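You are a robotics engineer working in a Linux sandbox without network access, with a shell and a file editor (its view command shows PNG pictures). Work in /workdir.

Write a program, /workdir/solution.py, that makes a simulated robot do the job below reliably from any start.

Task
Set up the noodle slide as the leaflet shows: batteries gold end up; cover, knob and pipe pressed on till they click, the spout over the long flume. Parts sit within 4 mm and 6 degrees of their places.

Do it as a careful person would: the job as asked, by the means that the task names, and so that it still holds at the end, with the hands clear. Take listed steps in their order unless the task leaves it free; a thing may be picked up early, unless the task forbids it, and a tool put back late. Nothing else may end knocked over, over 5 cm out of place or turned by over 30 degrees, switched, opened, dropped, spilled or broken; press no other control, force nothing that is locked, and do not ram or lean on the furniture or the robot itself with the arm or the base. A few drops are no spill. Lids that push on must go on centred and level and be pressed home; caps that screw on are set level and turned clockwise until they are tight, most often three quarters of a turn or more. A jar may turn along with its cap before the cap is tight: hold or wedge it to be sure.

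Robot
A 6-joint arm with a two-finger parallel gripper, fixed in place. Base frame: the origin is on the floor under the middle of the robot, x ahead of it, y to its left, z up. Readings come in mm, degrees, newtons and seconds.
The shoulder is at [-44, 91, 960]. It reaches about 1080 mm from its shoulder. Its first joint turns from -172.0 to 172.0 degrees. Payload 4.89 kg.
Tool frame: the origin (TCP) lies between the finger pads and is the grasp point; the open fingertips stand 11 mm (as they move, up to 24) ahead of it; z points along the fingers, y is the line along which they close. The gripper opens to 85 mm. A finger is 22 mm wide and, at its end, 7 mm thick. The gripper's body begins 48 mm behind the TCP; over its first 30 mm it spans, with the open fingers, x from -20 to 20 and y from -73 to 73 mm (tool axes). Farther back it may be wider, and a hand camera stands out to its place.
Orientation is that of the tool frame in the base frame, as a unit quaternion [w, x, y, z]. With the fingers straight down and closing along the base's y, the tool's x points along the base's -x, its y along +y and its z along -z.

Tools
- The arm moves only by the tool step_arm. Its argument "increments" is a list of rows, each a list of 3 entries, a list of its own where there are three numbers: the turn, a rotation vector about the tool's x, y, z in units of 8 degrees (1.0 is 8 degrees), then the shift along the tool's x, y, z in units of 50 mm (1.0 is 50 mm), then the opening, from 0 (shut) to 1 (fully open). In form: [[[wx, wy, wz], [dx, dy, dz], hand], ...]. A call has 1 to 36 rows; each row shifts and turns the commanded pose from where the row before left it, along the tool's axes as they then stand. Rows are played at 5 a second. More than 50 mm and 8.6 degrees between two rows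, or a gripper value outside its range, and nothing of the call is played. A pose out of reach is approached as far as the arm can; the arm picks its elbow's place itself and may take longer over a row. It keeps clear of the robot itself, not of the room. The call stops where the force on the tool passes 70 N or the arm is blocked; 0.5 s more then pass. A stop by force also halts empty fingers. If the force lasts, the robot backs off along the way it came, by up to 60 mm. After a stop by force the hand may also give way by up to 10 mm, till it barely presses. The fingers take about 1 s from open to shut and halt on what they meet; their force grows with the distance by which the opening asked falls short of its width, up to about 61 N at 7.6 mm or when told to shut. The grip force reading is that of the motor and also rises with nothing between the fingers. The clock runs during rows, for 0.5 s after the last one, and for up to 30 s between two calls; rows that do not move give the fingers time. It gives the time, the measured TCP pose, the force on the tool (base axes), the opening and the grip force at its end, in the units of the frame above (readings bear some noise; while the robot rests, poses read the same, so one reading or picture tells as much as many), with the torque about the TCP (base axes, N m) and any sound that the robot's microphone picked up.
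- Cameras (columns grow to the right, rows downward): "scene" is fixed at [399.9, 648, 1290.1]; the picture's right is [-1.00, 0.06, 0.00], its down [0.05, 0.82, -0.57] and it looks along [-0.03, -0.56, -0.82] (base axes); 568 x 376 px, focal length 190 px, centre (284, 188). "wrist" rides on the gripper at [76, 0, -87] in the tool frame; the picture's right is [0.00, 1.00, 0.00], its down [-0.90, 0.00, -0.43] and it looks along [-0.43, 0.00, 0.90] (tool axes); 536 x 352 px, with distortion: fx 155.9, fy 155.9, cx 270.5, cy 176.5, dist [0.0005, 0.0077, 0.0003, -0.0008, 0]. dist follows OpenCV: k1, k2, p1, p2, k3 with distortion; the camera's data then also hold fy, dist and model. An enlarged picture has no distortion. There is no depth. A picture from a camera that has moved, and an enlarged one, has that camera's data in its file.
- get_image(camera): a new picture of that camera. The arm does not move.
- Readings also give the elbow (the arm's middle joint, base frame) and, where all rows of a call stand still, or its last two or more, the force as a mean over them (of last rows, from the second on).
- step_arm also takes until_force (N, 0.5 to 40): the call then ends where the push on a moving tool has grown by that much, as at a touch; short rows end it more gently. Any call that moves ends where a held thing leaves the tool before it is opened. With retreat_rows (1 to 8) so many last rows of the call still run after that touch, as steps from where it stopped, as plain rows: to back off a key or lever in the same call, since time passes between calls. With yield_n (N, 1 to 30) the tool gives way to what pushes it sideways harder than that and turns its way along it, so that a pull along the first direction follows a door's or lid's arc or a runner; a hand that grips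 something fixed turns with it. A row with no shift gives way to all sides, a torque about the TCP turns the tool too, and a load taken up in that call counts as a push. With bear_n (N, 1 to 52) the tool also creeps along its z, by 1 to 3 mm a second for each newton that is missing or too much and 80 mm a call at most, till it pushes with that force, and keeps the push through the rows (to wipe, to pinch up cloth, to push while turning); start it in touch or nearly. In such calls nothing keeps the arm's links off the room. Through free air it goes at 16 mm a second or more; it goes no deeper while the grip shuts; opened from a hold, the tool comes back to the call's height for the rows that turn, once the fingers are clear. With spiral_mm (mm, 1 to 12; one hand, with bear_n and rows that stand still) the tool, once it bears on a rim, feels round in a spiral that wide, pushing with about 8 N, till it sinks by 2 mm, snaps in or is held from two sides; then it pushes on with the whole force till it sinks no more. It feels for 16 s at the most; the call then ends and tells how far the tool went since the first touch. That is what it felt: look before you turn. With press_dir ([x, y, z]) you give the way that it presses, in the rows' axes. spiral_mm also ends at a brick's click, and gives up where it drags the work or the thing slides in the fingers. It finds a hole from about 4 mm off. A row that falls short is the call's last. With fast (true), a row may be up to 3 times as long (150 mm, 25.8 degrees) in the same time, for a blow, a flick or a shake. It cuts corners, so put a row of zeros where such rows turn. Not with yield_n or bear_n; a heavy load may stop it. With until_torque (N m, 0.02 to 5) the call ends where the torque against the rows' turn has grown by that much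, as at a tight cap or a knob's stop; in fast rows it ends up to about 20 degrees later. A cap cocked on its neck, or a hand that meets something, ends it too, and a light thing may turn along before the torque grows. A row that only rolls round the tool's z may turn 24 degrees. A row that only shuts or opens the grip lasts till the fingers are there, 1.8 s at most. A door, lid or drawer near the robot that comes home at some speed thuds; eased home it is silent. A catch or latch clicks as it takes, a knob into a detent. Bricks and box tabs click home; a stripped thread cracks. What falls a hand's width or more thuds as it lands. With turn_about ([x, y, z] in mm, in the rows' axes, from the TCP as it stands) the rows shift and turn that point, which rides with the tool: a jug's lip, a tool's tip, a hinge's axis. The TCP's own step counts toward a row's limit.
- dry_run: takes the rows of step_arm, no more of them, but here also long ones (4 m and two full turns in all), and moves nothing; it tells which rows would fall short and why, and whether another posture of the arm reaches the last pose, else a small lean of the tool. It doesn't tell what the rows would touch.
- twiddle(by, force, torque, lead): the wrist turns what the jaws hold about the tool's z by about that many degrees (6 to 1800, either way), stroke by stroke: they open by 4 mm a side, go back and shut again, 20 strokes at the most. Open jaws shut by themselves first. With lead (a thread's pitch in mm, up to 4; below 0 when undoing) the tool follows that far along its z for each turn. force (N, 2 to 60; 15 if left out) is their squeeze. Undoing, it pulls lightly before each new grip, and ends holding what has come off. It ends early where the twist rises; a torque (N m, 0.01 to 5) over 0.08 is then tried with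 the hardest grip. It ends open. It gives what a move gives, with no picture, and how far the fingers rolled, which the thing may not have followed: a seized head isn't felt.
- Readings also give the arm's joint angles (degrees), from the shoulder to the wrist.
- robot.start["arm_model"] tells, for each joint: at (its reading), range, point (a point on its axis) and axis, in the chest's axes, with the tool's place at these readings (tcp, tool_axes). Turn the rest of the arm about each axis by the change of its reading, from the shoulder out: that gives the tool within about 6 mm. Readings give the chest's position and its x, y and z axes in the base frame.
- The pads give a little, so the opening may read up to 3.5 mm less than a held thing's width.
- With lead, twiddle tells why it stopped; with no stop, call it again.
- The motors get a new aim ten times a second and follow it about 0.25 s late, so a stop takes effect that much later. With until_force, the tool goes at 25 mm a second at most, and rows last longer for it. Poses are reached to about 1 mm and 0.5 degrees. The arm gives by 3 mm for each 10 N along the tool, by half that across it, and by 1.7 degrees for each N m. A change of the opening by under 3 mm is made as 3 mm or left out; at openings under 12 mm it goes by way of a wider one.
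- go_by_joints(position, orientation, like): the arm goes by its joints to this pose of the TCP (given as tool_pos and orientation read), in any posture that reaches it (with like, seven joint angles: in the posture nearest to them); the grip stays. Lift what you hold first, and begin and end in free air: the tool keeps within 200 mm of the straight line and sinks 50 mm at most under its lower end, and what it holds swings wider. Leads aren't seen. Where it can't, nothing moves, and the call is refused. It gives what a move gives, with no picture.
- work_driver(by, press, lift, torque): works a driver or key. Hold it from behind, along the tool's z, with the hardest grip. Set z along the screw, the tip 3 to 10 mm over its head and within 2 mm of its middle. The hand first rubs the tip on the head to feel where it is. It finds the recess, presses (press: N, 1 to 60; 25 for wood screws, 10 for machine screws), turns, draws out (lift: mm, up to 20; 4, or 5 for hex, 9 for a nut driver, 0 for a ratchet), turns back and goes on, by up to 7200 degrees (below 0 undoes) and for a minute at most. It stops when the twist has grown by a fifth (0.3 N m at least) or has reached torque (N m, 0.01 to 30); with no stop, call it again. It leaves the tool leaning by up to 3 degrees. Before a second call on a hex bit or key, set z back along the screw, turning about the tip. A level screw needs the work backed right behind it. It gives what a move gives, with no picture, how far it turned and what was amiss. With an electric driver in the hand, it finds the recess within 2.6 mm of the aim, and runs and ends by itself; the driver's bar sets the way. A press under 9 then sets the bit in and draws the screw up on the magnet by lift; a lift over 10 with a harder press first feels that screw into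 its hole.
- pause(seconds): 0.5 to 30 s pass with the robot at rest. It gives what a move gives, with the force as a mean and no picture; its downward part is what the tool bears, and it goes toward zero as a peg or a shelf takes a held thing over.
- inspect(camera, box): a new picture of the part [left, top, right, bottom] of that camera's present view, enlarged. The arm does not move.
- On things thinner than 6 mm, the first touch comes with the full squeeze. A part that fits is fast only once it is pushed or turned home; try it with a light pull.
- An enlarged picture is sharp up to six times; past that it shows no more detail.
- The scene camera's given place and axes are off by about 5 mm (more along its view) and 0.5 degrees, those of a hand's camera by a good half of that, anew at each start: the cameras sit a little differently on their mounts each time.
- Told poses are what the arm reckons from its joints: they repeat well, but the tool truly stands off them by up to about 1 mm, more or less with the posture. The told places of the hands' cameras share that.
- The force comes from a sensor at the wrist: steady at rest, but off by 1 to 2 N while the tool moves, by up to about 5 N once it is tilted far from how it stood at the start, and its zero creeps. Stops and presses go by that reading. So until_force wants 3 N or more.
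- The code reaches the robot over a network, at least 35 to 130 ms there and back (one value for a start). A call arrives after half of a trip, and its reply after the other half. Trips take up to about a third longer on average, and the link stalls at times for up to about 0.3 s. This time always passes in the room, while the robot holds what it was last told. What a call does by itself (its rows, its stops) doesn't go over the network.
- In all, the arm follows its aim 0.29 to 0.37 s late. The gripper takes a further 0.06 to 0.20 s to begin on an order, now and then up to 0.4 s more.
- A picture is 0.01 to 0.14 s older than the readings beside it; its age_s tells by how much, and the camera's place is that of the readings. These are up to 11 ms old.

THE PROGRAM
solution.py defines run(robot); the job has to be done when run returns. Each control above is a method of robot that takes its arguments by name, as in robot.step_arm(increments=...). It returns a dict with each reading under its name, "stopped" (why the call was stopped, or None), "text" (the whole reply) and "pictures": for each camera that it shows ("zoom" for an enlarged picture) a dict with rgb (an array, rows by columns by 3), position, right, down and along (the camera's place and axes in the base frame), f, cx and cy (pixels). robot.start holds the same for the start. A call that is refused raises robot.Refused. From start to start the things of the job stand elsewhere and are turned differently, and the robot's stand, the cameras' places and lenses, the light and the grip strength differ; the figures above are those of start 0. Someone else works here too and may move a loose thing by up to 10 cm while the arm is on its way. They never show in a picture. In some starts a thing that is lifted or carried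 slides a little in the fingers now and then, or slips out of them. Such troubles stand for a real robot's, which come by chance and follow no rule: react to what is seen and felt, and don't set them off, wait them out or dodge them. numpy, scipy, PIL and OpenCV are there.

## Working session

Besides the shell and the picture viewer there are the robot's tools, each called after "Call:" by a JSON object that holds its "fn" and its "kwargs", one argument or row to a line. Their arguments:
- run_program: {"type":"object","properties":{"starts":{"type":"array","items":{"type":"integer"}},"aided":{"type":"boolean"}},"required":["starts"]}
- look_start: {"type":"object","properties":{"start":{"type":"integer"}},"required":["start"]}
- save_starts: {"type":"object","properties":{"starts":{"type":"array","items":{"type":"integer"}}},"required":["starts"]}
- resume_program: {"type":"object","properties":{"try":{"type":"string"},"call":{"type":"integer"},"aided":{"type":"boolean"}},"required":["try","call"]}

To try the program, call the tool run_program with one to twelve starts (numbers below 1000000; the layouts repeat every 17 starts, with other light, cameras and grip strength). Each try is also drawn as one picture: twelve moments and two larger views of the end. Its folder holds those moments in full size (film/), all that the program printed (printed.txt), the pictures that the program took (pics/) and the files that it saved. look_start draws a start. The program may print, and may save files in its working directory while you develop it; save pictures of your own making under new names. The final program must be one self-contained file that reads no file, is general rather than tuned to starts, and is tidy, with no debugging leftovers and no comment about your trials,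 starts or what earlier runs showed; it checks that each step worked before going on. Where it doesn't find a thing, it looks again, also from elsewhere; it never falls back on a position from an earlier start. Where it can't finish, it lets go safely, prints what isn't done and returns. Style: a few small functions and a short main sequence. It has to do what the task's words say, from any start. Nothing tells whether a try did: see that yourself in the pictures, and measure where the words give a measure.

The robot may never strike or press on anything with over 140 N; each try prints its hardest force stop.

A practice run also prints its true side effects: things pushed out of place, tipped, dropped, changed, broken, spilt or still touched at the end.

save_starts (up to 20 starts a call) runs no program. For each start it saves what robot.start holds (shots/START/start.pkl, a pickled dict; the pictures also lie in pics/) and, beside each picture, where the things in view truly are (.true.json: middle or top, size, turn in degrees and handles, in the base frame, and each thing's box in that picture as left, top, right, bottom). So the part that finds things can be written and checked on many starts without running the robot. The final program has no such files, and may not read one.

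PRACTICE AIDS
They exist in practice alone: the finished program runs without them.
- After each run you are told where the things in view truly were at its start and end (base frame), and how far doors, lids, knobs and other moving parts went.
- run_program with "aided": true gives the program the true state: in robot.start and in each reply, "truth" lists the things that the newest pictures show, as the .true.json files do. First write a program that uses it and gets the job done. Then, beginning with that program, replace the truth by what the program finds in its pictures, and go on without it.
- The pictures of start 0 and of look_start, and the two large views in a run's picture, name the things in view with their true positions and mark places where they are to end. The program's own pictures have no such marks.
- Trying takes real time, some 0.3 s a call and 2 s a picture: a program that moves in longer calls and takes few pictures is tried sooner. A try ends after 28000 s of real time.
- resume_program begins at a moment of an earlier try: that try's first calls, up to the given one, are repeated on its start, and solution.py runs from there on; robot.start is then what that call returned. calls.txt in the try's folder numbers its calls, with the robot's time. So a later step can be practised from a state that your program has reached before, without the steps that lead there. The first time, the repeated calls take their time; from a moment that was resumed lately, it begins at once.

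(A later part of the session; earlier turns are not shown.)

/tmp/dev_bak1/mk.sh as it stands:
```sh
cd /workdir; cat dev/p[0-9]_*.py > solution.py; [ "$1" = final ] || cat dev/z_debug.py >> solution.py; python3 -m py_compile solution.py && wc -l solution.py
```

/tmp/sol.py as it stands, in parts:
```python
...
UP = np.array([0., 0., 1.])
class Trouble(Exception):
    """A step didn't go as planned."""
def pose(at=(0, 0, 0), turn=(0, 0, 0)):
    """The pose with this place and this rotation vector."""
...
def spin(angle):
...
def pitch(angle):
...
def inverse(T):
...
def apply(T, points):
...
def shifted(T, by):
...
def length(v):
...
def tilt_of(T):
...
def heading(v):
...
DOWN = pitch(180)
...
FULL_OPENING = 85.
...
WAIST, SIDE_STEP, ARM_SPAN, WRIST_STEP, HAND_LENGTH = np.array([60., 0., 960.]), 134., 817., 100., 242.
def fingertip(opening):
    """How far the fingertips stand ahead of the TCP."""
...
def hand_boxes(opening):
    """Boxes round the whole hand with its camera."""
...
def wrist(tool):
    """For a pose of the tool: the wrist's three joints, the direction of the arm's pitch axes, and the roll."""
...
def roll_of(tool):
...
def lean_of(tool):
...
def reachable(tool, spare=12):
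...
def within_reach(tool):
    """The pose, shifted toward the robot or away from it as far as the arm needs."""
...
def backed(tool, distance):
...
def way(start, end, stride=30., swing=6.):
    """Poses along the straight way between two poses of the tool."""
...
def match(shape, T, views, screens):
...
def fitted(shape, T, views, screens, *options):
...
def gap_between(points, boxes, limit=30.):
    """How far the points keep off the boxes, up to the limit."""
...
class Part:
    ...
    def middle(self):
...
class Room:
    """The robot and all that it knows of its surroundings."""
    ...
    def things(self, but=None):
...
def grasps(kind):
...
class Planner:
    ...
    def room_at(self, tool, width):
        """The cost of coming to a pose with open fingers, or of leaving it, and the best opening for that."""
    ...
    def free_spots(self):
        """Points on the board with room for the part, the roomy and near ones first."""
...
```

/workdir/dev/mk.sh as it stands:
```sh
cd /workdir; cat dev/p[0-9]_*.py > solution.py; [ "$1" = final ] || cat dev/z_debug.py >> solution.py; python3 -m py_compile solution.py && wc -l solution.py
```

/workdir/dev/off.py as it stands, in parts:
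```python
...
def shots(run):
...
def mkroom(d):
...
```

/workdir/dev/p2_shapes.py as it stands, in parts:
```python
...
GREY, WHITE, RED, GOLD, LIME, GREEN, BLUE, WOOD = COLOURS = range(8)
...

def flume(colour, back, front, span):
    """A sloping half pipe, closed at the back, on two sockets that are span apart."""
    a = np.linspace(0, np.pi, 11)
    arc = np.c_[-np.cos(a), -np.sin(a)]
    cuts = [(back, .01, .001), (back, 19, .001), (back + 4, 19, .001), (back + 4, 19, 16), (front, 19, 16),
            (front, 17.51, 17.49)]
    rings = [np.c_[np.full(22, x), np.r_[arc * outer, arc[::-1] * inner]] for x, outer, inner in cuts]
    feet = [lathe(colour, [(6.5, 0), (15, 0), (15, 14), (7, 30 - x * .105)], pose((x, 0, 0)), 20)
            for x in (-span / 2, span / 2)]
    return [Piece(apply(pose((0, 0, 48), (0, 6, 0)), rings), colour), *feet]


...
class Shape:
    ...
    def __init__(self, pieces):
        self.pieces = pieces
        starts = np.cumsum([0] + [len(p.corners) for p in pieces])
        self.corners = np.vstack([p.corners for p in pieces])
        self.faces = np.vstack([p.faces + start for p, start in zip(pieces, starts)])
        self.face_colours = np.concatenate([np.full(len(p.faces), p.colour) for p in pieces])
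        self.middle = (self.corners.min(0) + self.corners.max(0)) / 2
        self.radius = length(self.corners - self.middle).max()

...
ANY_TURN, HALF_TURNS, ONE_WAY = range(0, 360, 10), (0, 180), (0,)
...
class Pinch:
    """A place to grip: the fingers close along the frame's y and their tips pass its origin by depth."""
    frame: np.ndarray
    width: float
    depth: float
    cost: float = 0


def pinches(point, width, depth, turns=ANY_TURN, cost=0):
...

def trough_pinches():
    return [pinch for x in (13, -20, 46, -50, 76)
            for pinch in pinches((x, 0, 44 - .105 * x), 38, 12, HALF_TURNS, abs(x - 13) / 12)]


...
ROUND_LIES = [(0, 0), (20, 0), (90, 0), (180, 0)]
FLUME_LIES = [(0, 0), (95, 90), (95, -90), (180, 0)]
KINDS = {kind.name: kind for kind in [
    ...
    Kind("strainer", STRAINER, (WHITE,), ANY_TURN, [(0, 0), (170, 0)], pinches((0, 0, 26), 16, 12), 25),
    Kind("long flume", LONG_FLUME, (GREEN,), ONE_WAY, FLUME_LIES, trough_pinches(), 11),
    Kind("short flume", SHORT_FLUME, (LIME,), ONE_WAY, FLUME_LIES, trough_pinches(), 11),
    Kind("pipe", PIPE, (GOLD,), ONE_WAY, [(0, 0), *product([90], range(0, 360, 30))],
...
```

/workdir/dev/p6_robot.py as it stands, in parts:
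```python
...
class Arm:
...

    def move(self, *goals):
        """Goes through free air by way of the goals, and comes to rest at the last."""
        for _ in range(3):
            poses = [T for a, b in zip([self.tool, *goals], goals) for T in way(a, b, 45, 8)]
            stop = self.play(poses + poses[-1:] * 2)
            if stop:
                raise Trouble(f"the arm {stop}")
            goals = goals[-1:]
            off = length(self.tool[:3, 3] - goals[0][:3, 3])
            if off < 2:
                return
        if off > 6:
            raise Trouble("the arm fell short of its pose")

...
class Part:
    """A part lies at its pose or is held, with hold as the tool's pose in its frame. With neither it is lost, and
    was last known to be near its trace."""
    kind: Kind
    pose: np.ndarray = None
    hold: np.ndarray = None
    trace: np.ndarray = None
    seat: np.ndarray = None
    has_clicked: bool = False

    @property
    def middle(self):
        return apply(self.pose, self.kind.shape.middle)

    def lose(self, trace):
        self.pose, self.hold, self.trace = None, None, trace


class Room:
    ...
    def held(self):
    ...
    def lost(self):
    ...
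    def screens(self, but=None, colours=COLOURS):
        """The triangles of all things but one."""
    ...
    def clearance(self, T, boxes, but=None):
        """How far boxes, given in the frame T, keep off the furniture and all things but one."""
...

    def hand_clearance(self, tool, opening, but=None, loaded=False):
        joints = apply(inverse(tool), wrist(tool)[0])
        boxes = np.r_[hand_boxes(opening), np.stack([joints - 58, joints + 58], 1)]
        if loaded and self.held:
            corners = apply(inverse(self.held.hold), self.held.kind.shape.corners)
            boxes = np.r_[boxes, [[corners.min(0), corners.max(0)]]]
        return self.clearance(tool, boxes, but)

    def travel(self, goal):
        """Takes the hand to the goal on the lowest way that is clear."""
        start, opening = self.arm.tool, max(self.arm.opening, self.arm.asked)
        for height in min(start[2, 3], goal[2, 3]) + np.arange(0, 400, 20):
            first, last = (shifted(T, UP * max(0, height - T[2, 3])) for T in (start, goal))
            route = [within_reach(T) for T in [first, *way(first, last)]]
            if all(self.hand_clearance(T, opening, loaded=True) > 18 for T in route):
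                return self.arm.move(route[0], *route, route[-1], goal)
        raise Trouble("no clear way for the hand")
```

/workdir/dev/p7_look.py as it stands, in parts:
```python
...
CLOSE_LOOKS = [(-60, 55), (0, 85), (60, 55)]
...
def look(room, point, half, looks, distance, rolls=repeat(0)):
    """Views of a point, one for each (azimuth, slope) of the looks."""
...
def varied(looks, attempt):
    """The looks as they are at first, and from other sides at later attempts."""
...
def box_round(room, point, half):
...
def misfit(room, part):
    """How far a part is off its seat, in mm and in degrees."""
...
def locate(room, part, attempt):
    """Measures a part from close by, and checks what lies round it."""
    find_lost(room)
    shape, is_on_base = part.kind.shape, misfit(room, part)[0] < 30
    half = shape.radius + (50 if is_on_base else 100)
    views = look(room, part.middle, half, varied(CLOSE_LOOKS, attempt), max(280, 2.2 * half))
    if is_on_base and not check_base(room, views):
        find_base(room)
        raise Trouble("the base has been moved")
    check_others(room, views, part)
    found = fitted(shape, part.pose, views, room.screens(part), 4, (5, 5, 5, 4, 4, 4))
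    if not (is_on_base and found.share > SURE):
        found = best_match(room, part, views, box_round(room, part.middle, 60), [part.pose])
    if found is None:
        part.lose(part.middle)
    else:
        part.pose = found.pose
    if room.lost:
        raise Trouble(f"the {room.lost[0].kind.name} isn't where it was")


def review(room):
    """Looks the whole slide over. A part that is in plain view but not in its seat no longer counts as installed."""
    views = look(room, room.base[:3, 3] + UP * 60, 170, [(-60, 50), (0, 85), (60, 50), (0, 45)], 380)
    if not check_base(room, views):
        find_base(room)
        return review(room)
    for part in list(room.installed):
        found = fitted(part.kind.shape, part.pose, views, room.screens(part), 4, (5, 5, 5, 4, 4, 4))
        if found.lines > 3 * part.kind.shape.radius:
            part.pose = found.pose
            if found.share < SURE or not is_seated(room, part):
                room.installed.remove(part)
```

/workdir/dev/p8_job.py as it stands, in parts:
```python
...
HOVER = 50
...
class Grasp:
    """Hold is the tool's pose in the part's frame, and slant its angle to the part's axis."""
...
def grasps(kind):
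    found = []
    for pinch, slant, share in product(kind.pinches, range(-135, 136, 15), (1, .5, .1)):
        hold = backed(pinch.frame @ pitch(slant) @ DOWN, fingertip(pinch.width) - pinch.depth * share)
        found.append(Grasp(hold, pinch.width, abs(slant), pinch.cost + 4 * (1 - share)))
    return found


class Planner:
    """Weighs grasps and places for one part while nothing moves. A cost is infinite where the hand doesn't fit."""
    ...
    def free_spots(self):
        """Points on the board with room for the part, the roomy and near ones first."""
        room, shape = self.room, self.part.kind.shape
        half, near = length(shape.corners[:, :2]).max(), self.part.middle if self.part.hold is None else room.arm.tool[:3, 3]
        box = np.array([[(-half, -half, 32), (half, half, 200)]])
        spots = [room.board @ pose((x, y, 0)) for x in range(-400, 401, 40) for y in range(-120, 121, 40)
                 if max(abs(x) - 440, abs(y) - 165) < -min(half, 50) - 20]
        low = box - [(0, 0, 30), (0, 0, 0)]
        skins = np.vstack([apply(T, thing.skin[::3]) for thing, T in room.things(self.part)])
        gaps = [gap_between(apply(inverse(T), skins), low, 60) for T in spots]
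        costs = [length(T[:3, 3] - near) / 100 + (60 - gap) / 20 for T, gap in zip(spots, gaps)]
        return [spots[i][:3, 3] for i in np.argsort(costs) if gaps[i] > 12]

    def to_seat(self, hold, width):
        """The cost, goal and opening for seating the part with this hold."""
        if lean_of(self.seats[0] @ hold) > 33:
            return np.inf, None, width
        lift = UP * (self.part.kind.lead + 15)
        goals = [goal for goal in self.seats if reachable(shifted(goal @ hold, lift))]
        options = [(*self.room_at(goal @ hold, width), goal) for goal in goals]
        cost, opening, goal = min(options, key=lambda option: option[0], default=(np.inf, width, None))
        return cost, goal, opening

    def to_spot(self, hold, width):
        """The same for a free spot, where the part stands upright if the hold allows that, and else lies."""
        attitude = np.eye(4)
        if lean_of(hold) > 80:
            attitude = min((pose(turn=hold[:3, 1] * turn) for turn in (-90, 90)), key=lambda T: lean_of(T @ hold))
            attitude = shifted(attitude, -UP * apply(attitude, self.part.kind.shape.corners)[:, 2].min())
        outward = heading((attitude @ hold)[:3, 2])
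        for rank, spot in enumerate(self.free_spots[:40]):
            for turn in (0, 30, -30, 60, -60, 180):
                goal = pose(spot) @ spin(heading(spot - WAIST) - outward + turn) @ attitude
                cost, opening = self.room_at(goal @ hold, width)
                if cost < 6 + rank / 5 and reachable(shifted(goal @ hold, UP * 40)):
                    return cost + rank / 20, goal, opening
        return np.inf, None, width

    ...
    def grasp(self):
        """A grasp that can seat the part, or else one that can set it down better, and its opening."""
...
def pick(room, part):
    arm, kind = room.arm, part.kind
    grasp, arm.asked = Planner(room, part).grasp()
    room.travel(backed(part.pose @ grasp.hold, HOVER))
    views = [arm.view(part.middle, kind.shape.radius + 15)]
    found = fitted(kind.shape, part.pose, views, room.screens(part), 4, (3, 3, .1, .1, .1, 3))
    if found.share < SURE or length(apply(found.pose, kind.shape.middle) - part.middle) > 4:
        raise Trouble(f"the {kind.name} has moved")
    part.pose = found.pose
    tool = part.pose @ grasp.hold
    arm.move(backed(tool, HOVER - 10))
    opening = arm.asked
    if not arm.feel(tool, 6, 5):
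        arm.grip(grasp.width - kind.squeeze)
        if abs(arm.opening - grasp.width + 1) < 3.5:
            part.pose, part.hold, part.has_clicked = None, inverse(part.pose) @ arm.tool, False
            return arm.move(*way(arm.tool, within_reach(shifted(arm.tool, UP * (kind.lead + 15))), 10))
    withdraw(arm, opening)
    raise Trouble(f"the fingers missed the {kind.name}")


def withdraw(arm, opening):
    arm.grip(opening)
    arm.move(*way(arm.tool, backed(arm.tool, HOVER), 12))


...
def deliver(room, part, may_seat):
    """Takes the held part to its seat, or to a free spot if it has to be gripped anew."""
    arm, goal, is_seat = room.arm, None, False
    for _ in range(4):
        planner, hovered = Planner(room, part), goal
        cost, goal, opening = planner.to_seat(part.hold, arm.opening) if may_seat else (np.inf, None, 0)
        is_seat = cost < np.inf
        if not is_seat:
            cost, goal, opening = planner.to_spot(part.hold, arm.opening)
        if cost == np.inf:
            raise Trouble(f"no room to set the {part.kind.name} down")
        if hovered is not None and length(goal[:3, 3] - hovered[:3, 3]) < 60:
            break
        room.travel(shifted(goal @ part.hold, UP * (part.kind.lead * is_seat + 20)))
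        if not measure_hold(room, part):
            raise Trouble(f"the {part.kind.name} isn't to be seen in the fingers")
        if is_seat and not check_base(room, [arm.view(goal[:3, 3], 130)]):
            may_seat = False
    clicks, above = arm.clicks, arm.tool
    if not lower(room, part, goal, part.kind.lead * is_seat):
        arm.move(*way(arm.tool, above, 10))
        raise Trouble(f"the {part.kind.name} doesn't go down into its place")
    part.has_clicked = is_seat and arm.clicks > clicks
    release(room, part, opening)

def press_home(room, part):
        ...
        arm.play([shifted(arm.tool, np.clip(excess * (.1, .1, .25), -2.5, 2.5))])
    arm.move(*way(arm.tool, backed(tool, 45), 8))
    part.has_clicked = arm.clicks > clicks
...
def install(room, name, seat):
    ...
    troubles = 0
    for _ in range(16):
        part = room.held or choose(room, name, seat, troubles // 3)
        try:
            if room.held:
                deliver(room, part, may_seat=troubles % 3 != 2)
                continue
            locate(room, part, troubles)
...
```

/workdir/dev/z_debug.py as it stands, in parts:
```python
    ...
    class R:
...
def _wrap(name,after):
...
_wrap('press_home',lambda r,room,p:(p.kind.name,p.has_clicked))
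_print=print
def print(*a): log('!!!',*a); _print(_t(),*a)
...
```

View /workdir/v.png

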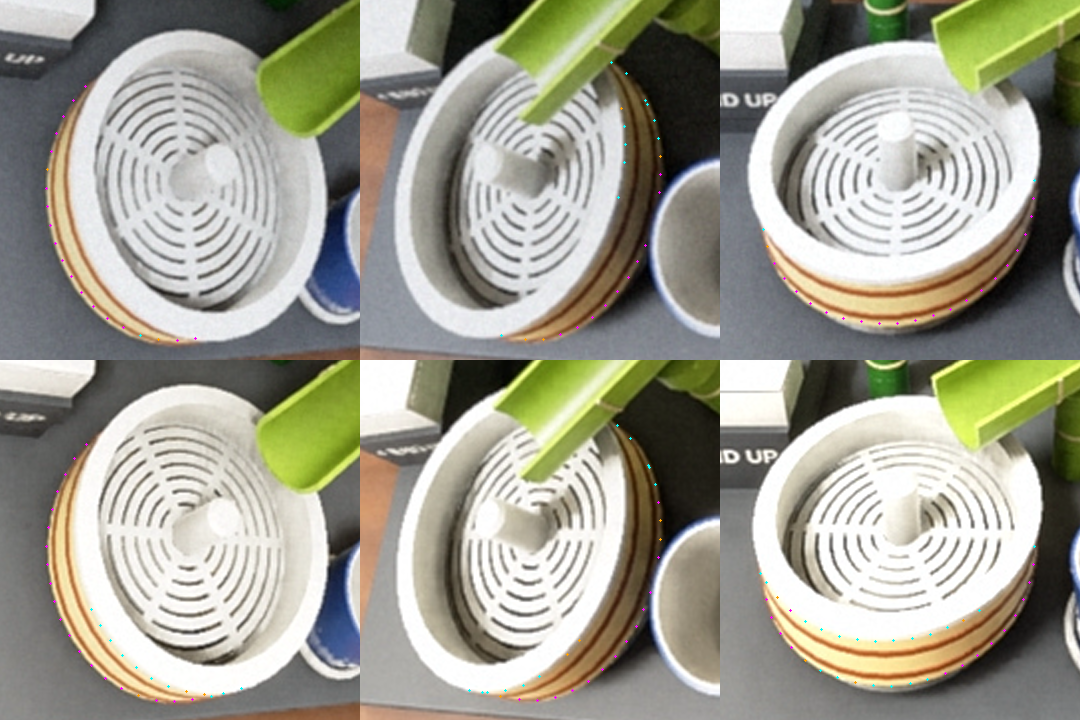

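```bash
cd /workdir/dev; cp -r /workdir/dev /tmp/dev_014; python3 - <<'E'
def sub(f,a,b):
    s=open(f).read(); assert s.count(a)==1,(f,a,s.count(a)); open(f,'w').write(s.replace(a,b))
# --- shapes
sub('p2_shapes.py','''    """A place to grip: the fingers close along the frame's y and their tips pass its origin by depth."""
    frame: np.ndarray
    width: float
    depth: float
    cost: float = 0
''','''    """A place to grip: the fingers close along the frame's y and their tips pass its origin by depth. Unless it is
    exact, they may also slant or go less deep."""
    frame: np.ndarray
    width: float
    depth: float
    cost: float = 0
    is_exact: bool = False
''')
sub('p2_shapes.py','''def trough_pinches():
    return [pinch for x in (13, -20, 46, -50, 76)
            for pinch in pinches((x, 0, 44 - .105 * x), 38, 12, HALF_TURNS, abs(x - 13) / 12)]
''','''def flume_pinches(span):
    """Across the trough; for a flume that lies far off or has fallen over, also round a wall's curve or on a foot."""
    found = [pinch for x in (-span / 2, span / 2) for pinch in pinches((x, 0, 7), 30, 7, (90, 270), 6)]
    for x in (13, -20, 46, -50, 76):
        found += pinches((x, 0, 44 - .105 * x), 38, 12, HALF_TURNS, abs(x - 13) / 12)
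        walls = [TROUGH @ pose((x, 0, 0)) @ spin(side) @ pose(turn=(-40, 0, 0)) @ pose((0, 15.6, 0)) for side in HALF_TURNS]
        found += [Pinch(wall @ spin(turn), 6.7, 9.5, 2 + abs(x - 13) / 12, True) for wall in walls for turn in HALF_TURNS]
    return found
''')
sub('p2_shapes.py','''def flume(colour, back, front, span):''','''TROUGH = pose((0, 0, 48), (0, 6, 0))


def flume(colour, back, front, span):''')
sub('p2_shapes.py','apply(pose((0, 0, 48), (0, 6, 0)), rings)','apply(TROUGH, rings)')
sub('p2_shapes.py','(95, 90), (95, -90)','(85, 90), (85, -90)')
sub('p2_shapes.py','(GREEN,), ONE_WAY, FLUME_LIES, trough_pinches()','(GREEN,), ONE_WAY, FLUME_LIES, flume_pinches(105)')
sub('p2_shapes.py','(LIME,), ONE_WAY, FLUME_LIES, trough_pinches()','(LIME,), ONE_WAY, FLUME_LIES, flume_pinches(75)')
# --- robot
sub('p6_robot.py','''    def move(self, *goals):''','''    def move(self, *goals, stride=45):''')
sub('p6_robot.py','way(a, b, 45, 8)','way(a, b, stride, 8)')
sub('p6_robot.py','''    has_clicked: bool = False
''','''    has_clicked: bool = False
    seatings: int = 0
''')
sub('p6_robot.py','''    def hand_clearance(self, tool, opening, but=None, loaded=False):
        joints = apply(inverse(tool), wrist(tool)[0])
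        boxes = np.r_[hand_boxes(opening), np.stack([joints - 58, joints + 58], 1)]
        if loaded and self.held:
            corners = apply(inverse(self.held.hold), self.held.kind.shape.corners)
            boxes = np.r_[boxes, [[corners.min(0), corners.max(0)]]]
        return self.clearance(tool, boxes, but)

    def travel(self, goal):
        """Takes the hand to the goal on the lowest way that is clear."""
''','''    def hand_clearance(self, tool, opening, but=None):
        joints = apply(inverse(tool), wrist(tool)[0])
        return self.clearance(tool, np.r_[hand_boxes(opening), np.stack([joints - 58, joints + 58], 1)], but)

    def load_clearance(self, tool):
        corners = self.held.kind.shape.corners
        own = self.clearance(tool @ inverse(self.held.hold), np.array([[corners.min(0), corners.max(0)]]))
        return min(own, self.hand_clearance(tool, self.arm.opening))

    def travel(self, goal):
        """Takes the empty hand to the goal on the lowest straight way that is clear."""
''')
sub('p6_robot.py','''self.hand_clearance(T, opening, loaded=True) > 18''','''self.hand_clearance(T, opening) > 18''')
sub('p6_robot.py','''        raise Trouble("no clear way for the hand")
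''','''        raise Trouble("no clear way for the hand")

    def carry(self, goal):
        """Takes the held part to the goal gently, keeping close over whatever lies on the way."""
        line = [self.arm.tool, *way(self.arm.tool, goal, 15, 4)]
        ends, stations = (line[0][2, 3], goal[2, 3]), np.arange(len(line))
        heights = np.r_[ends[0], np.full(len(line) - 2, min(ends)), ends[1]]

        @cache
        def at(station, height):
            tool = within_reach(shifted(line[station], UP * (height - line[station][2, 3])))
            return tool, self.load_clearance(tool)

        for _ in range(100):
            heights = (heights - 15 * abs(stations[:, None] - stations)).max(1)
            route, gaps = zip(*map(at, stations, heights))
            if min(gaps) > 14:
                return self.arm.move(*route, goal, stride=22)
            heights += [(gap <= 14) * (18 - gap) for gap in gaps]
        raise Trouble(f"no clear way for the {self.held.kind.name}")
''')
# --- look
sub('p7_look.py','''    shape, is_on_base = part.kind.shape, misfit(room, part)[0] < 30
    half = shape.radius + (50 if is_on_base else 100)
    views = look(room, part.middle, half, varied(CLOSE_LOOKS, attempt), max(280, 2.2 * half))''','''    shape, expected, is_on_base = part.kind.shape, part.middle, misfit(room, part)[0] < 30
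    half = shape.radius + (50 if is_on_base else 100)
    views = look(room, expected, half, varied(CLOSE_LOOKS, attempt), max(280, 2.2 * half))''')
sub('p7_look.py','''box_round(room, part.middle, 60), [part.pose])
    if found is None:
        part.lose(part.middle)
    else:
        part.pose = found.pose
    if room.lost:
        raise Trouble(f"the {room.lost[0].kind.name} isn't where it was")
''','''box_round(room, expected, half + 10), [part.pose])
    if found is None:
        part.lose(expected)
    else:
        part.pose = found.pose
    if room.lost or length(part.middle - expected) > 30:
        raise Trouble(f"the {[*room.lost, part][0].kind.name} isn't where it was")
''')
sub('p7_look.py','''        found = fitted(part.kind.shape, part.pose, views, room.screens(part), 4, (5, 5, 5, 4, 4, 4))
        if found.lines > 3 * part.kind.shape.radius:
            part.pose = found.pose
''','''        shape, screens = part.kind.shape, room.screens(part)
        if match(shape, part.pose, views, screens).lines > 3.7 * shape.radius:
            found = fitted(shape, part.pose, views, screens, 4, (5, 5, 5, 4, 4, 4))
            part.pose = found.pose
''')
# --- job
sub('p8_job.py','''    for pinch, slant, share in product(kind.pinches, range(-135, 136, 15), (1, .5, .1)):
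        hold = backed(pinch.frame @ pitch(slant) @ DOWN, fingertip(pinch.width) - pinch.depth * share)
        found.append(Grasp(hold, pinch.width, abs(slant), pinch.cost + 4 * (1 - share)))
''','''    for pinch in kind.pinches:
        for slant, share in [(0, 1)] if pinch.is_exact else product(range(-135, 136, 15), (1, .5, .1)):
            hold = backed(pinch.frame @ pitch(slant) @ DOWN, fingertip(pinch.width) - pinch.depth * share)
            found.append(Grasp(hold, pinch.width, round(lean_of(hold)), pinch.cost + 4 * (1 - share)))
''')
sub('p8_job.py','''            attitude = shifted(attitude, -UP * apply(attitude, self.part.kind.shape.corners)[:, 2].min())
''','''            heights = apply(attitude, self.part.kind.shape.corners)[:, 2]
            if np.ptp(heights) > 75:
                return np.inf, None, width
            attitude = shifted(attitude, -UP * heights.min())
''')
sub('p8_job.py','''            part.pose, part.hold, part.has_clicked = None, inverse(part.pose) @ arm.tool, False
            return arm.move(*way(arm.tool, within_reach(shifted(arm.tool, UP * (kind.lead + 15))), 10))
''','''            part.pose, part.hold, part.has_clicked, part.seatings = None, inverse(part.pose) @ arm.tool, False, 0
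            return
''')
sub('p8_job.py','''    arm.move(*way(arm.tool, backed(arm.tool, HOVER), 12))''','''    arm.move(backed(arm.tool, HOVER), stride=12)''')
sub('p8_job.py','''        room.travel(shifted(goal @ part.hold, UP * (part.kind.lead * is_seat + 20)))''','''        room.carry(shifted(goal @ part.hold, UP * (part.kind.lead * is_seat + 20)))''')
sub('p8_job.py','''        arm.move(*way(arm.tool, above, 10))''','''        arm.move(above, stride=10)''')
sub('p8_job.py','''    arm.move(*way(arm.tool, backed(tool, 45), 8))''','''    arm.move(backed(tool, 45), stride=8)''')
sub('p8_job.py','''    for _ in range(16):
        part = room.held''','''    for _ in range(24):
        part = room.held''')
sub('p8_job.py','''                deliver(room, part, may_seat=troubles % 3 != 2)
''','''                part.seatings += 1
                deliver(room, part, may_seat=part.seatings <= 2)
''')
E
export OMP_NUM_THREADS=1; cat > t_plan.py <<'E'
from off import *
D=shots('014_start35'); i=[i for i,d in enumerate(D) if d['tag']=='locate long flume'][4]
room=mkroom(D[i]); p=[q for q in room.parts if q.kind.name=='long flume'][0]
T0=p.pose.copy()
def rest(T):
    return shifted(T,UP*(room.board[2,3]-apply(T,p.kind.shape.corners)[:,2].min()))
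cases=[('far',T0),('farther',shifted(T0,(30,35,0)))]+[(f'far{y}',pose(T0[:3,3]+(15,15,0))@spin(y)) for y in (0,45,90,135,180,-90)]
cases+=[(f'side{y}',rest(pose((640,640,0))@spin(y)@pose(turn=(84.4,0,0)))) for y in (0,60,120,180,-60)]+[(f'up{y}',rest(pose((640,640,0))@spin(y)@pose(turn=(180,0,0))@pitch(-6))) for y in (0,90,200)]
for n,T in cases:
    p.pose,p.hold=T,None; t=time.process_time()
    try:
        g,o=Planner(room,p).grasp(); tool=T@g.hold
        p.hold,p.pose=g.hold,None; room.arm.tool=tool; room.arm.opening=g.width; P=Planner(room,p)
        c,goal,_=P.to_seat(g.hold,g.width); how='seat'
        if c==np.inf: c,goal,_=P.to_spot(g.hold,g.width); how='spot'
        t1=time.process_time()
        got=[]; room.arm.move=lambda *a,**k: got.extend(a)
        room.carry(shifted(goal@g.hold,UP*(20+11*(how=='seat'))))
        low=[apply(R@inverse(g.hold),p.kind.shape.corners)[:,2].min()-room.board[2,3] for R in got]
        print(n,'w',g.width,'open',o,'slant',g.slant,'lean %.0f'%lean_of(tool),g.hold[:3,3].round(),how,goal[:3,3].round(),'tilt %.0f'%tilt_of(goal),'%.1fs %.1fs'%(t1-t,time.process_time()-t1),np.round(low[::3]).astype(int).tolist())
    except Trouble as e: print(n,e,'%.1fs'%(time.process_time()-t))
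E
python3 t_plan.py
```

```text
far no room to grip the long flume 4.3s
farther no room to grip the long flume 1.2s
far0 w 38 open 58 slant 30 lean 30 [-55.   0.  58.] seat [709. 309. 864.] tilt 0 0.3s 0.9s [18, 18, 22, 63, 106, 86, 70, 90, 137, 146, 151, 150]
far45 w 38 open 58 slant 15 lean 15 [-53.   0.  59.] seat [709. 309. 864.] tilt 0 0.1s 1.5s [18, 17, 16, 39, 81, 123, 145, 132, 113, 83, 117, 144, 145, 148, 151]
far90 w 38 open 58 slant 30 lean 30 [-25.   0.  55.] seat [709. 309. 864.] tilt 0 0.1s 2.0s [18, 13, 15, 20, 24, 31, 29, 23, 22, 44, 69, 70, 67, 59, 84, 127, 133, 137, 149, 149, 151]
far135 no room to grip the long flume 1.8s
far180 w 38 open 58 slant 30 lean 30 [51. -0. 48.] seat [709. 309. 864.] tilt 0 0.1s 2.1s [18, 17, 15, 14, 39, 74, 78, 103, 133, 140, 146, 150]
far-90 w 38 open 58 slant 15 lean 15 [79. -0. 46.] seat [709. 309. 864.] tilt 0 0.1s 2.0s [18, 18, 28, 73, 85, 124, 150, 150, 150, 150, 150]
side0 no room to grip the long flume 9.3s
side60 no room to grip the long flume 5.9s
side120 no room to grip the long flume 2.7s
side180 no room to grip the long flume 5.4s
side-60 no room to grip the long flume 5.4s
up0 no room to grip the long flume 7.9s
up90 no room to grip the long flume 10.8s
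up200 no room to grip the long flume 2.2s
```

```bash
cd /workdir/dev; export OMP_NUM_THREADS=1; cat > t_plan2.py <<'E'
from off import *
D=shots('014_start35'); i=[i for i,d in enumerate(D) if d['tag']=='locate long flume'][4]
room=mkroom(D[i]); p=[q for q in room.parts if q.kind.name=='long flume'][0]; P=Planner(room,p)
for g in grasps(p.kind):
    if g.width<10 and abs(g.hold[0,3]-13)<8 or g.width==30 and g.cost==6 and g.hold[0,3]>0 and g.slant>=120:
        skin = apply(inverse(g.hold), p.kind.shape.skin); tool=p.pose@g.hold
        j,side,roll=wrist(tool)
        print(g.width,g.slant,g.hold[:3,3].round(),[round(gap_between(skin + UP * back, hand_boxes(min(w, FULL_OPENING))),1) for back,w in [(0,g.width),(0, g.width + 5), (0, g.width + 20), (15, g.width + 12), (30, g.width + 12)]],reachable(tool),round(length(j[2]-WAIST)),round(roll),round(side@tool[:3,2],2),P.room_at(tool,g.width))
E
python3 t_plan2.py
```

```text
30 135 [ 52. -12.  -5.] [np.float64(0.0), np.float64(1.7), np.float64(2.5), np.float64(6.0), np.float64(11.6)] False 1012 28 0.43 (inf, 30)
30 120 [ 52. -14.  -1.] [np.float64(0.0), np.float64(1.5), np.float64(1.2), np.float64(6.0), np.float64(11.4)] False 947 22 0.55 (inf, 30)
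30 120 [52. 14. -1.] [np.float64(0.0), np.float64(1.5), np.float64(1.1), np.float64(6.0), np.float64(11.4)] False 1282 13 -0.37 (inf, 30)
30 135 [52. 12. -5.] [np.float64(0.0), np.float64(1.6), np.float64(2.1), np.float64(6.0), np.float64(11.6)] False 1281 19 -0.31 (inf, 30)
30 135 [52. 12. -5.] [np.float64(0.0), np.float64(1.6), np.float64(2.1), np.float64(6.0), np.float64(11.6)] False 1281 -161 -0.31 (inf, 30)
30 120 [52. 14. -1.] [np.float64(0.0), np.float64(1.5), np.float64(1.1), np.float64(6.0), np.float64(11.4)] False 1282 -167 -0.37 (inf, 30)
30 120 [ 52. -14.  -1.] [np.float64(0.0), np.float64(1.5), np.float64(1.2), np.float64(6.0), np.float64(11.4)] False 947 -158 0.55 (inf, 30)
30 135 [ 52. -12.  -5.] [np.float64(0.0), np.float64(1.7), np.float64(2.5), np.float64(6.0), np.float64(11.6)] False 1012 -152 0.43 (inf, 30)
6.7 40 [13. 21. 48.] [np.float64(0.0), np.float64(1.8), np.float64(4.5), np.float64(6.0), np.float64(8.5)] False 1077 67 -0.2 (inf, 6.7)
6.7 40 [13. 21. 48.] [np.float64(0.0), np.float64(1.8), np.float64(4.5), np.float64(6.0), np.float64(8.5)] False 1077 -113 -0.2 (inf, 6.7)
6.7 40 [ 13. -21.  48.] [np.float64(0.0), np.float64(1.7), np.float64(4.0), np.float64(6.0), np.float64(8.5)] True 738 -116 0.44 (inf, 6.7)
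6.7 40 [ 13. -21.  48.] [np.float64(0.0), np.float64(1.7), np.float64(4.0), np.float64(6.0), np.float64(8.5)] True 738 64 0.44 (inf, 6.7)
```

```bash
cd /workdir/dev; export OMP_NUM_THREADS=1; cat > t_plan2.py <<'E'
from off import *
D=shots('014_start35'); i=[i for i,d in enumerate(D) if d['tag']=='locate long flume'][4]
room=mkroom(D[i]); p=[q for q in room.parts if q.kind.name=='long flume'][0]; P=Planner(room,p)
for g in grasps(p.kind):
    tool=p.pose@g.hold
    if g.width<10 and reachable(tool):
        print(g.hold[:3,3].round(),reachable(backed(tool,50)),[round(room.hand_clearance(backed(tool,b),20,p),1) for b in (0,25,50)],round(roll_of(tool)),P.room_at(tool,g.width), P.to_spot(g.hold,g.width)[0])
print([ (q.kind.name,q.middle.round()) for q in room.parts if q not in room.installed]); print(room.board.round(2)); print(len(P.free_spots),P.free_spots[:5])
E
python3 t_plan2.py
```

```text
[ 13. -21.  48.] True [np.float64(-22.1), np.float64(-8.7), np.float64(17.2)] -116 (inf, 6.7) inf
[ 13. -21.  48.] True [np.float64(-22.1), np.float64(-8.7), np.float64(17.2)] 64 (inf, 6.7) inf
[-20. -21.  51.] True [np.float64(-7.8), np.float64(-3.8), np.float64(15.1)] -114 (inf, 6.7) inf
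[-20. -21.  51.] True [np.float64(-7.8), np.float64(-3.8), np.float64(15.1)] 66 (inf, 6.7) inf
[ 46. -21.  44.] True [np.float64(-23.5), np.float64(-6.7), np.float64(19.2)] -118 (inf, 6.7) inf
[ 46. -21.  44.] True [np.float64(-23.5), np.float64(-6.7), np.float64(19.2)] 62 (inf, 6.7) inf
[-50. -21.  54.] True [np.float64(15.6), np.float64(19.3), np.float64(22.0)] -113 (np.float64(0.7510550335473476), 26.7) inf
[-50. -21.  54.] True [np.float64(15.6), np.float64(19.3), np.float64(22.0)] 67 (np.float64(0.26830438990729094), 26.7) inf
[ 76. -21.  41.] True [np.float64(-24.6), np.float64(-5.0), np.float64(20.8)] -119 (inf, 6.7) inf
[ 76. -21.  41.] True [np.float64(-24.6), np.float64(-5.0), np.float64(20.8)] 61 (inf, 6.7) inf
[('long flume', array([739., 715., 773.])), ('pipe', array([517., 529., 752.])), ('cup', array([756.,  64., 766.])), ('cup', array([666.,  63., 766.]))]
[[  0.     1.     0.   635.49]
 [ -1.     0.     0.   300.77]
 [  0.    -0.     1.   743.35]
 [  0.     0.     0.     1.  ]]
0 []
```

```bash
cd /workdir/dev; export OMP_NUM_THREADS=1; cat >> t_plan2.py <<'E'
g=[g for g in grasps(p.kind) if g.width<10 and reachable(p.pose@g.hold)][1]; tool=p.pose@g.hold
joints = apply(inverse(tool), wrist(tool)[0]); boxes=np.r_[hand_boxes(20), np.stack([joints - 58, joints + 58], 1)]
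for b in boxes: print(b.round().tolist(), round(room.clearance(tool,b[None],p),1))
for s,T in room.things(p): print(round(s.radius),T[:3,3].round(),round(gap_between(apply(inverse(tool)@T,s.skin),boxes),1))
E
python3 t_plan2.py | tail -34
```

```text
0 []
[[-11.0, 10.0, -14.0], [11.0, 18.0, 24.0]] 30.0
[[-9.0, 17.0, -16.0], [9.0, 24.0, 19.0]] 30.0
[[-14.0, 11.0, -32.0], [14.0, 32.0, -8.0]] 30.0
[[-19.0, 6.0, -34.0], [19.0, 43.0, -15.0]] 30.0
[[-19.0, 10.0, -48.0], [19.0, 56.0, -28.0]] 30.0
[[-20.0, 0.0, -90.0], [20.0, 72.0, -48.0]] 30.0
[[-11.0, -18.0, -14.0], [11.0, -10.0, 24.0]] 17.2
[[-9.0, -24.0, -16.0], [9.0, -17.0, 19.0]] 16.7
[[-14.0, -32.0, -32.0], [14.0, -11.0, -8.0]] 30.0
[[-19.0, -43.0, -34.0], [19.0, -6.0, -15.0]] 29.7
[[-19.0, -56.0, -48.0], [19.0, -10.0, -28.0]] 30.0
[[-20.0, -72.0, -90.0], [20.0, -0.0, -48.0]] 30.0
[[-57.0, -24.0, -125.0], [0.0, 24.0, -76.0]] 30.0
[[0.0, -16.0, -125.0], [100.0, 16.0, -76.0]] 30.0
[[-40.0, -40.0, -290.0], [40.0, 40.0, -86.0]] 30.0
[[-58.0, -58.0, -300.0], [58.0, 58.0, -184.0]] 30.0
[[-14.0, -148.0, -300.0], [102.0, -32.0, -184.0]] 9.8
[[-122.0, -201.0, -359.0], [-6.0, -85.0, -243.0]] -22.1
65 [588. 342. 759.] 30.0
62 [590. 342. 786.] 30.0
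103 [677. 224. 808.] 30.0
83 [589. 556. 762.] 30.0
59 [710. 257. 759.] 30.0
59 [709. 362. 759.] -22.1
32 [655. 256. 759.] 30.0
32 [697. 193. 759.] 30.0
27 [661. 420. 769.] 30.0
27 [661. 451. 769.] 17.9
36 [756.  64. 743.] 30.0
36 [666.  63. 743.] 30.0
16 [634. 162. 759.] 30.0
40 [660. 436. 799.] 9.8
205 [634. 302. 743.] 24.9
```

```bash
cd /workdir/dev; python3 - <<'E'
def sub(f,a,b):
    s=open(f).read(); assert s.count(a)==1,(f,a,s.count(a)); open(f,'w').write(s.replace(a,b))
sub('p2_shapes.py','''        walls = [TROUGH @ pose((x, 0, 0)) @ spin(side) @ pose(turn=(-40, 0, 0)) @ pose((0, 15.6, 0)) for side in HALF_TURNS]
        found += [Pinch(wall @ spin(turn), 6.7, 9.5, 2 + abs(x - 13) / 12, True) for wall in walls for turn in HALF_TURNS]
''','''        for side, cant, turn in product(HALF_TURNS, (25, 40), HALF_TURNS):
            canted = pose(turn=(-cant, 0, 0))
            rim, depth = 16 * canted[1, 1:3]
            wall = TROUGH @ pose((x, 0, 0)) @ spin(side) @ canted @ pose((0, (19 + rim) / 2, 0)) @ spin(turn)
            found.append(Pinch(wall, 19 - rim, depth - .7, 4 + abs(x - 13) / 12, is_exact=True))
''')
sub('p2_shapes.py','''        self.middle = (self.corners.min(0) + self.corners.max(0)) / 2
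''','''        self.box = np.array([self.corners.min(0), self.corners.max(0)])
        self.middle = self.box.mean(0)
''')
sub('p6_robot.py','''        corners = self.held.kind.shape.corners
        own = self.clearance(tool @ inverse(self.held.hold), np.array([[corners.min(0), corners.max(0)]]))
''','''        own = self.clearance(tool @ inverse(self.held.hold), self.held.kind.shape.box[None])
''')
s=open('p8_job.py').read()
a=s.index('        """Points on the board with room for the part'); b=s.index('    def to_seat')
s=s[:a]+'''        """Points on the board with room round them, the roomy, near and handy ones first."""
        room, near = self.room, self.part.middle if self.part.hold is None else self.room.arm.tool[:3, 3]
        half = min(self.part.kind.shape.box[1, 0], 55)
        spots = apply(room.board, [(x, y, 0) for x in range(-400, 401, 40) for y in range(-120, 121, 30)
                                   if max(abs(x) - 440, abs(y) - 165) < -half - 20])
        others = KDTree(np.vstack([apply(T, shape.skin)[:, :2] for shape, T in room.things(self.part)]))
        gaps = others.query(spots[:, :2])[0] - half
        awkward = np.maximum(abs(length((spots - WAIST)[:, :2]) - 590) - 190, 0)
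        order = np.argsort(length(spots - near) / 100 - np.minimum(gaps, 60) / 20 + awkward / 25)
        return spots[order[gaps[order] > 12]]

'''+s[b:]
open('p8_job.py','w').write(s)
sub('p8_job.py','''        attitude = np.eye(4)
''','''        shape, attitude = self.part.kind.shape, np.eye(4)
''')
sub('p8_job.py','apply(attitude, self.part.kind.shape.corners)','apply(attitude, shape.corners)')
sub('p8_job.py','''            for turn in (0, 30, -30, 60, -60, 180):
                goal = pose(spot) @ spin(heading(spot - WAIST) - outward + turn) @ attitude
                cost, opening = self.room_at(goal @ hold, width)
                if cost < 6 + rank / 5 and reachable(shifted(goal @ hold, UP * 40)):
                    return cost + rank / 20, goal, opening
''','''            for turn in (0, 30, -30, 60, -60, 90, -90, 180):
                goal = pose(spot) @ spin(heading(spot - WAIST) - outward + turn) @ attitude
                above = shifted(goal, UP * 20)
                if reachable(above @ hold) and self.room.clearance(above, shape.box[None], self.part) > 12:
                    cost, opening = self.room_at(goal @ hold, width)
                    if cost < 6 + rank / 5:
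                        return cost + rank / 20, goal, opening
''')
E
export OMP_NUM_THREADS=1; python3 t_plan.py
```

```text
far w 4.499075407413601 open 24.4990754074136 slant 26 lean 26 [ 14. -23.  56.] seat [709. 309. 864.] tilt 0 1.3s 2.2s [18, 18, 18, 49, 50, 76, 118, 144, 146, 149, 151]
farther w 4.499075407413601 open 24.4990754074136 slant 26 lean 26 [-49. -23.  62.] seat [709. 309. 864.] tilt 0 0.2s 1.4s [18, 18, 27, 71, 67, 67, 102, 143, 148, 149, 151]
far0 w 38 open 58 slant 30 lean 30 [-55.   0.  58.] seat [709. 309. 864.] tilt 0 0.3s 1.0s [18, 18, 22, 63, 106, 86, 70, 90, 137, 146, 151, 150]
far45 w 38 open 58 slant 15 lean 15 [-53.   0.  59.] seat [709. 309. 864.] tilt 0 0.1s 1.6s [18, 17, 16, 39, 81, 123, 145, 132, 113, 83, 117, 144, 145, 148, 151]
far90 w 38 open 58 slant 30 lean 30 [-25.   0.  55.] seat [709. 309. 864.] tilt 0 0.1s 2.2s [18, 13, 15, 20, 24, 31, 29, 23, 22, 44, 69, 70, 67, 59, 84, 127, 133, 137, 149, 149, 151]
far135 w 4.499075407413601 open 24.4990754074136 slant 26 lean 26 [14. 23. 56.] seat [709. 309. 864.] tilt 0 0.1s 2.2s [18, 17, 18, 22, 21, 20, 39, 64, 81, 87, 94, 126, 136, 142, 147, 150]
far180 w 4.499075407413601 open 24.4990754074136 slant 26 lean 26 [14. 23. 56.] seat [709. 309. 864.] tilt 0 0.1s 1.4s [18, 19, 19, 33, 76, 93, 94, 135, 143, 145, 149, 151]
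far-90 w 38 open 58 slant 15 lean 15 [79. -0. 46.] seat [709. 309. 864.] tilt 0 0.1s 2.3s [18, 18, 28, 73, 85, 124, 150, 150, 150, 150, 150]
side0 w 30 open 50 slant 90 lean 6 [-52.  16.   7.] spot [575. 661. 762.] tilt 90 43.6s 0.1s [48, 20, 20]
side60 w 30 open 42 slant 90 lean 6 [-52.  16.   7.] spot [695. 581. 762.] tilt 90 29.9s 0.8s [57, 23, 18, 17, 17, 18, 18, 20]
side120 w 30 open 50 slant 90 lean 6 [52. 16.  7.] spot [575. 661. 762.] tilt 90 0.2s 0.1s [21, 19, 18]
side180 w 30 open 50 slant 90 lean 6 [52. 16.  7.] spot [575. 661. 762.] tilt 90 8.5s 0.2s [21, 22, 20, 19, 20]
side-60 w 6.743288910096352 open 26.743288910096354 slant 40 lean 44 [-20.  21.  51.] spot [575. 661. 743.] tilt 0 12.1s 2.3s [26, 36, 34, 34, 46, 62, 68, 53, 44, 36, 36, 35, 35, 27, 20]
up0 w 30 open 50 slant 135 lean 45 [52. 14. -7.] spot [695. 621. 762.] tilt 90 15.8s 1.6s [43, 18, 18, 31, 45, 28, 19, 19, 19, 19, 19, 19, 19, 18, 20]
up90 w 30 open 50 slant 135 lean 45 [-52. -12.  -5.] spot [575. 661. 762.] tilt 90 14.5s 1.4s [34, 36, 53, 37, 19, 19, 19, 19, 19, 19, 19, 19, 18, 17, 21, 20]
up200 w 30 open 50 slant 135 lean 45 [-52. -12.  -5.] spot [695. 621. 762.] tilt 90 4.8s 1.3s [53, 67, 67, 71, 69, 46, 33, 30, 27, 25, 23, 20, 19]
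```

```bash
cd /workdir/dev; python3 - <<'E'
def sub(f,a,b):
    s=open(f).read(); assert s.count(a)==1,(f,a,s.count(a)); open(f,'w').write(s.replace(a,b))
sub('p8_job.py','''        shape, attitude = self.part.kind.shape, np.eye(4)
''','''        shape, attitude, outward = self.part.kind.shape, np.eye(4), heading(hold[:3, 2])
''')
sub('p8_job.py','''            attitude = shifted(attitude, -UP * heights.min())
        outward = heading((attitude @ hold)[:3, 2])
        for rank, spot in enumerate(self.free_spots[:40]):''','''            attitude, outward = shifted(attitude, -UP * heights.min()), heading(-attitude[:3, 2])
        for rank, spot in enumerate(self.free_spots[:30]):''')
sub('z_debug.py',"_print=print","_wrap('deliver',lambda r,room,p,**k:None)\n_print=print")
E
export OMP_NUM_THREADS=1
sh mk.sh
```

```text
1639 solution.py
```

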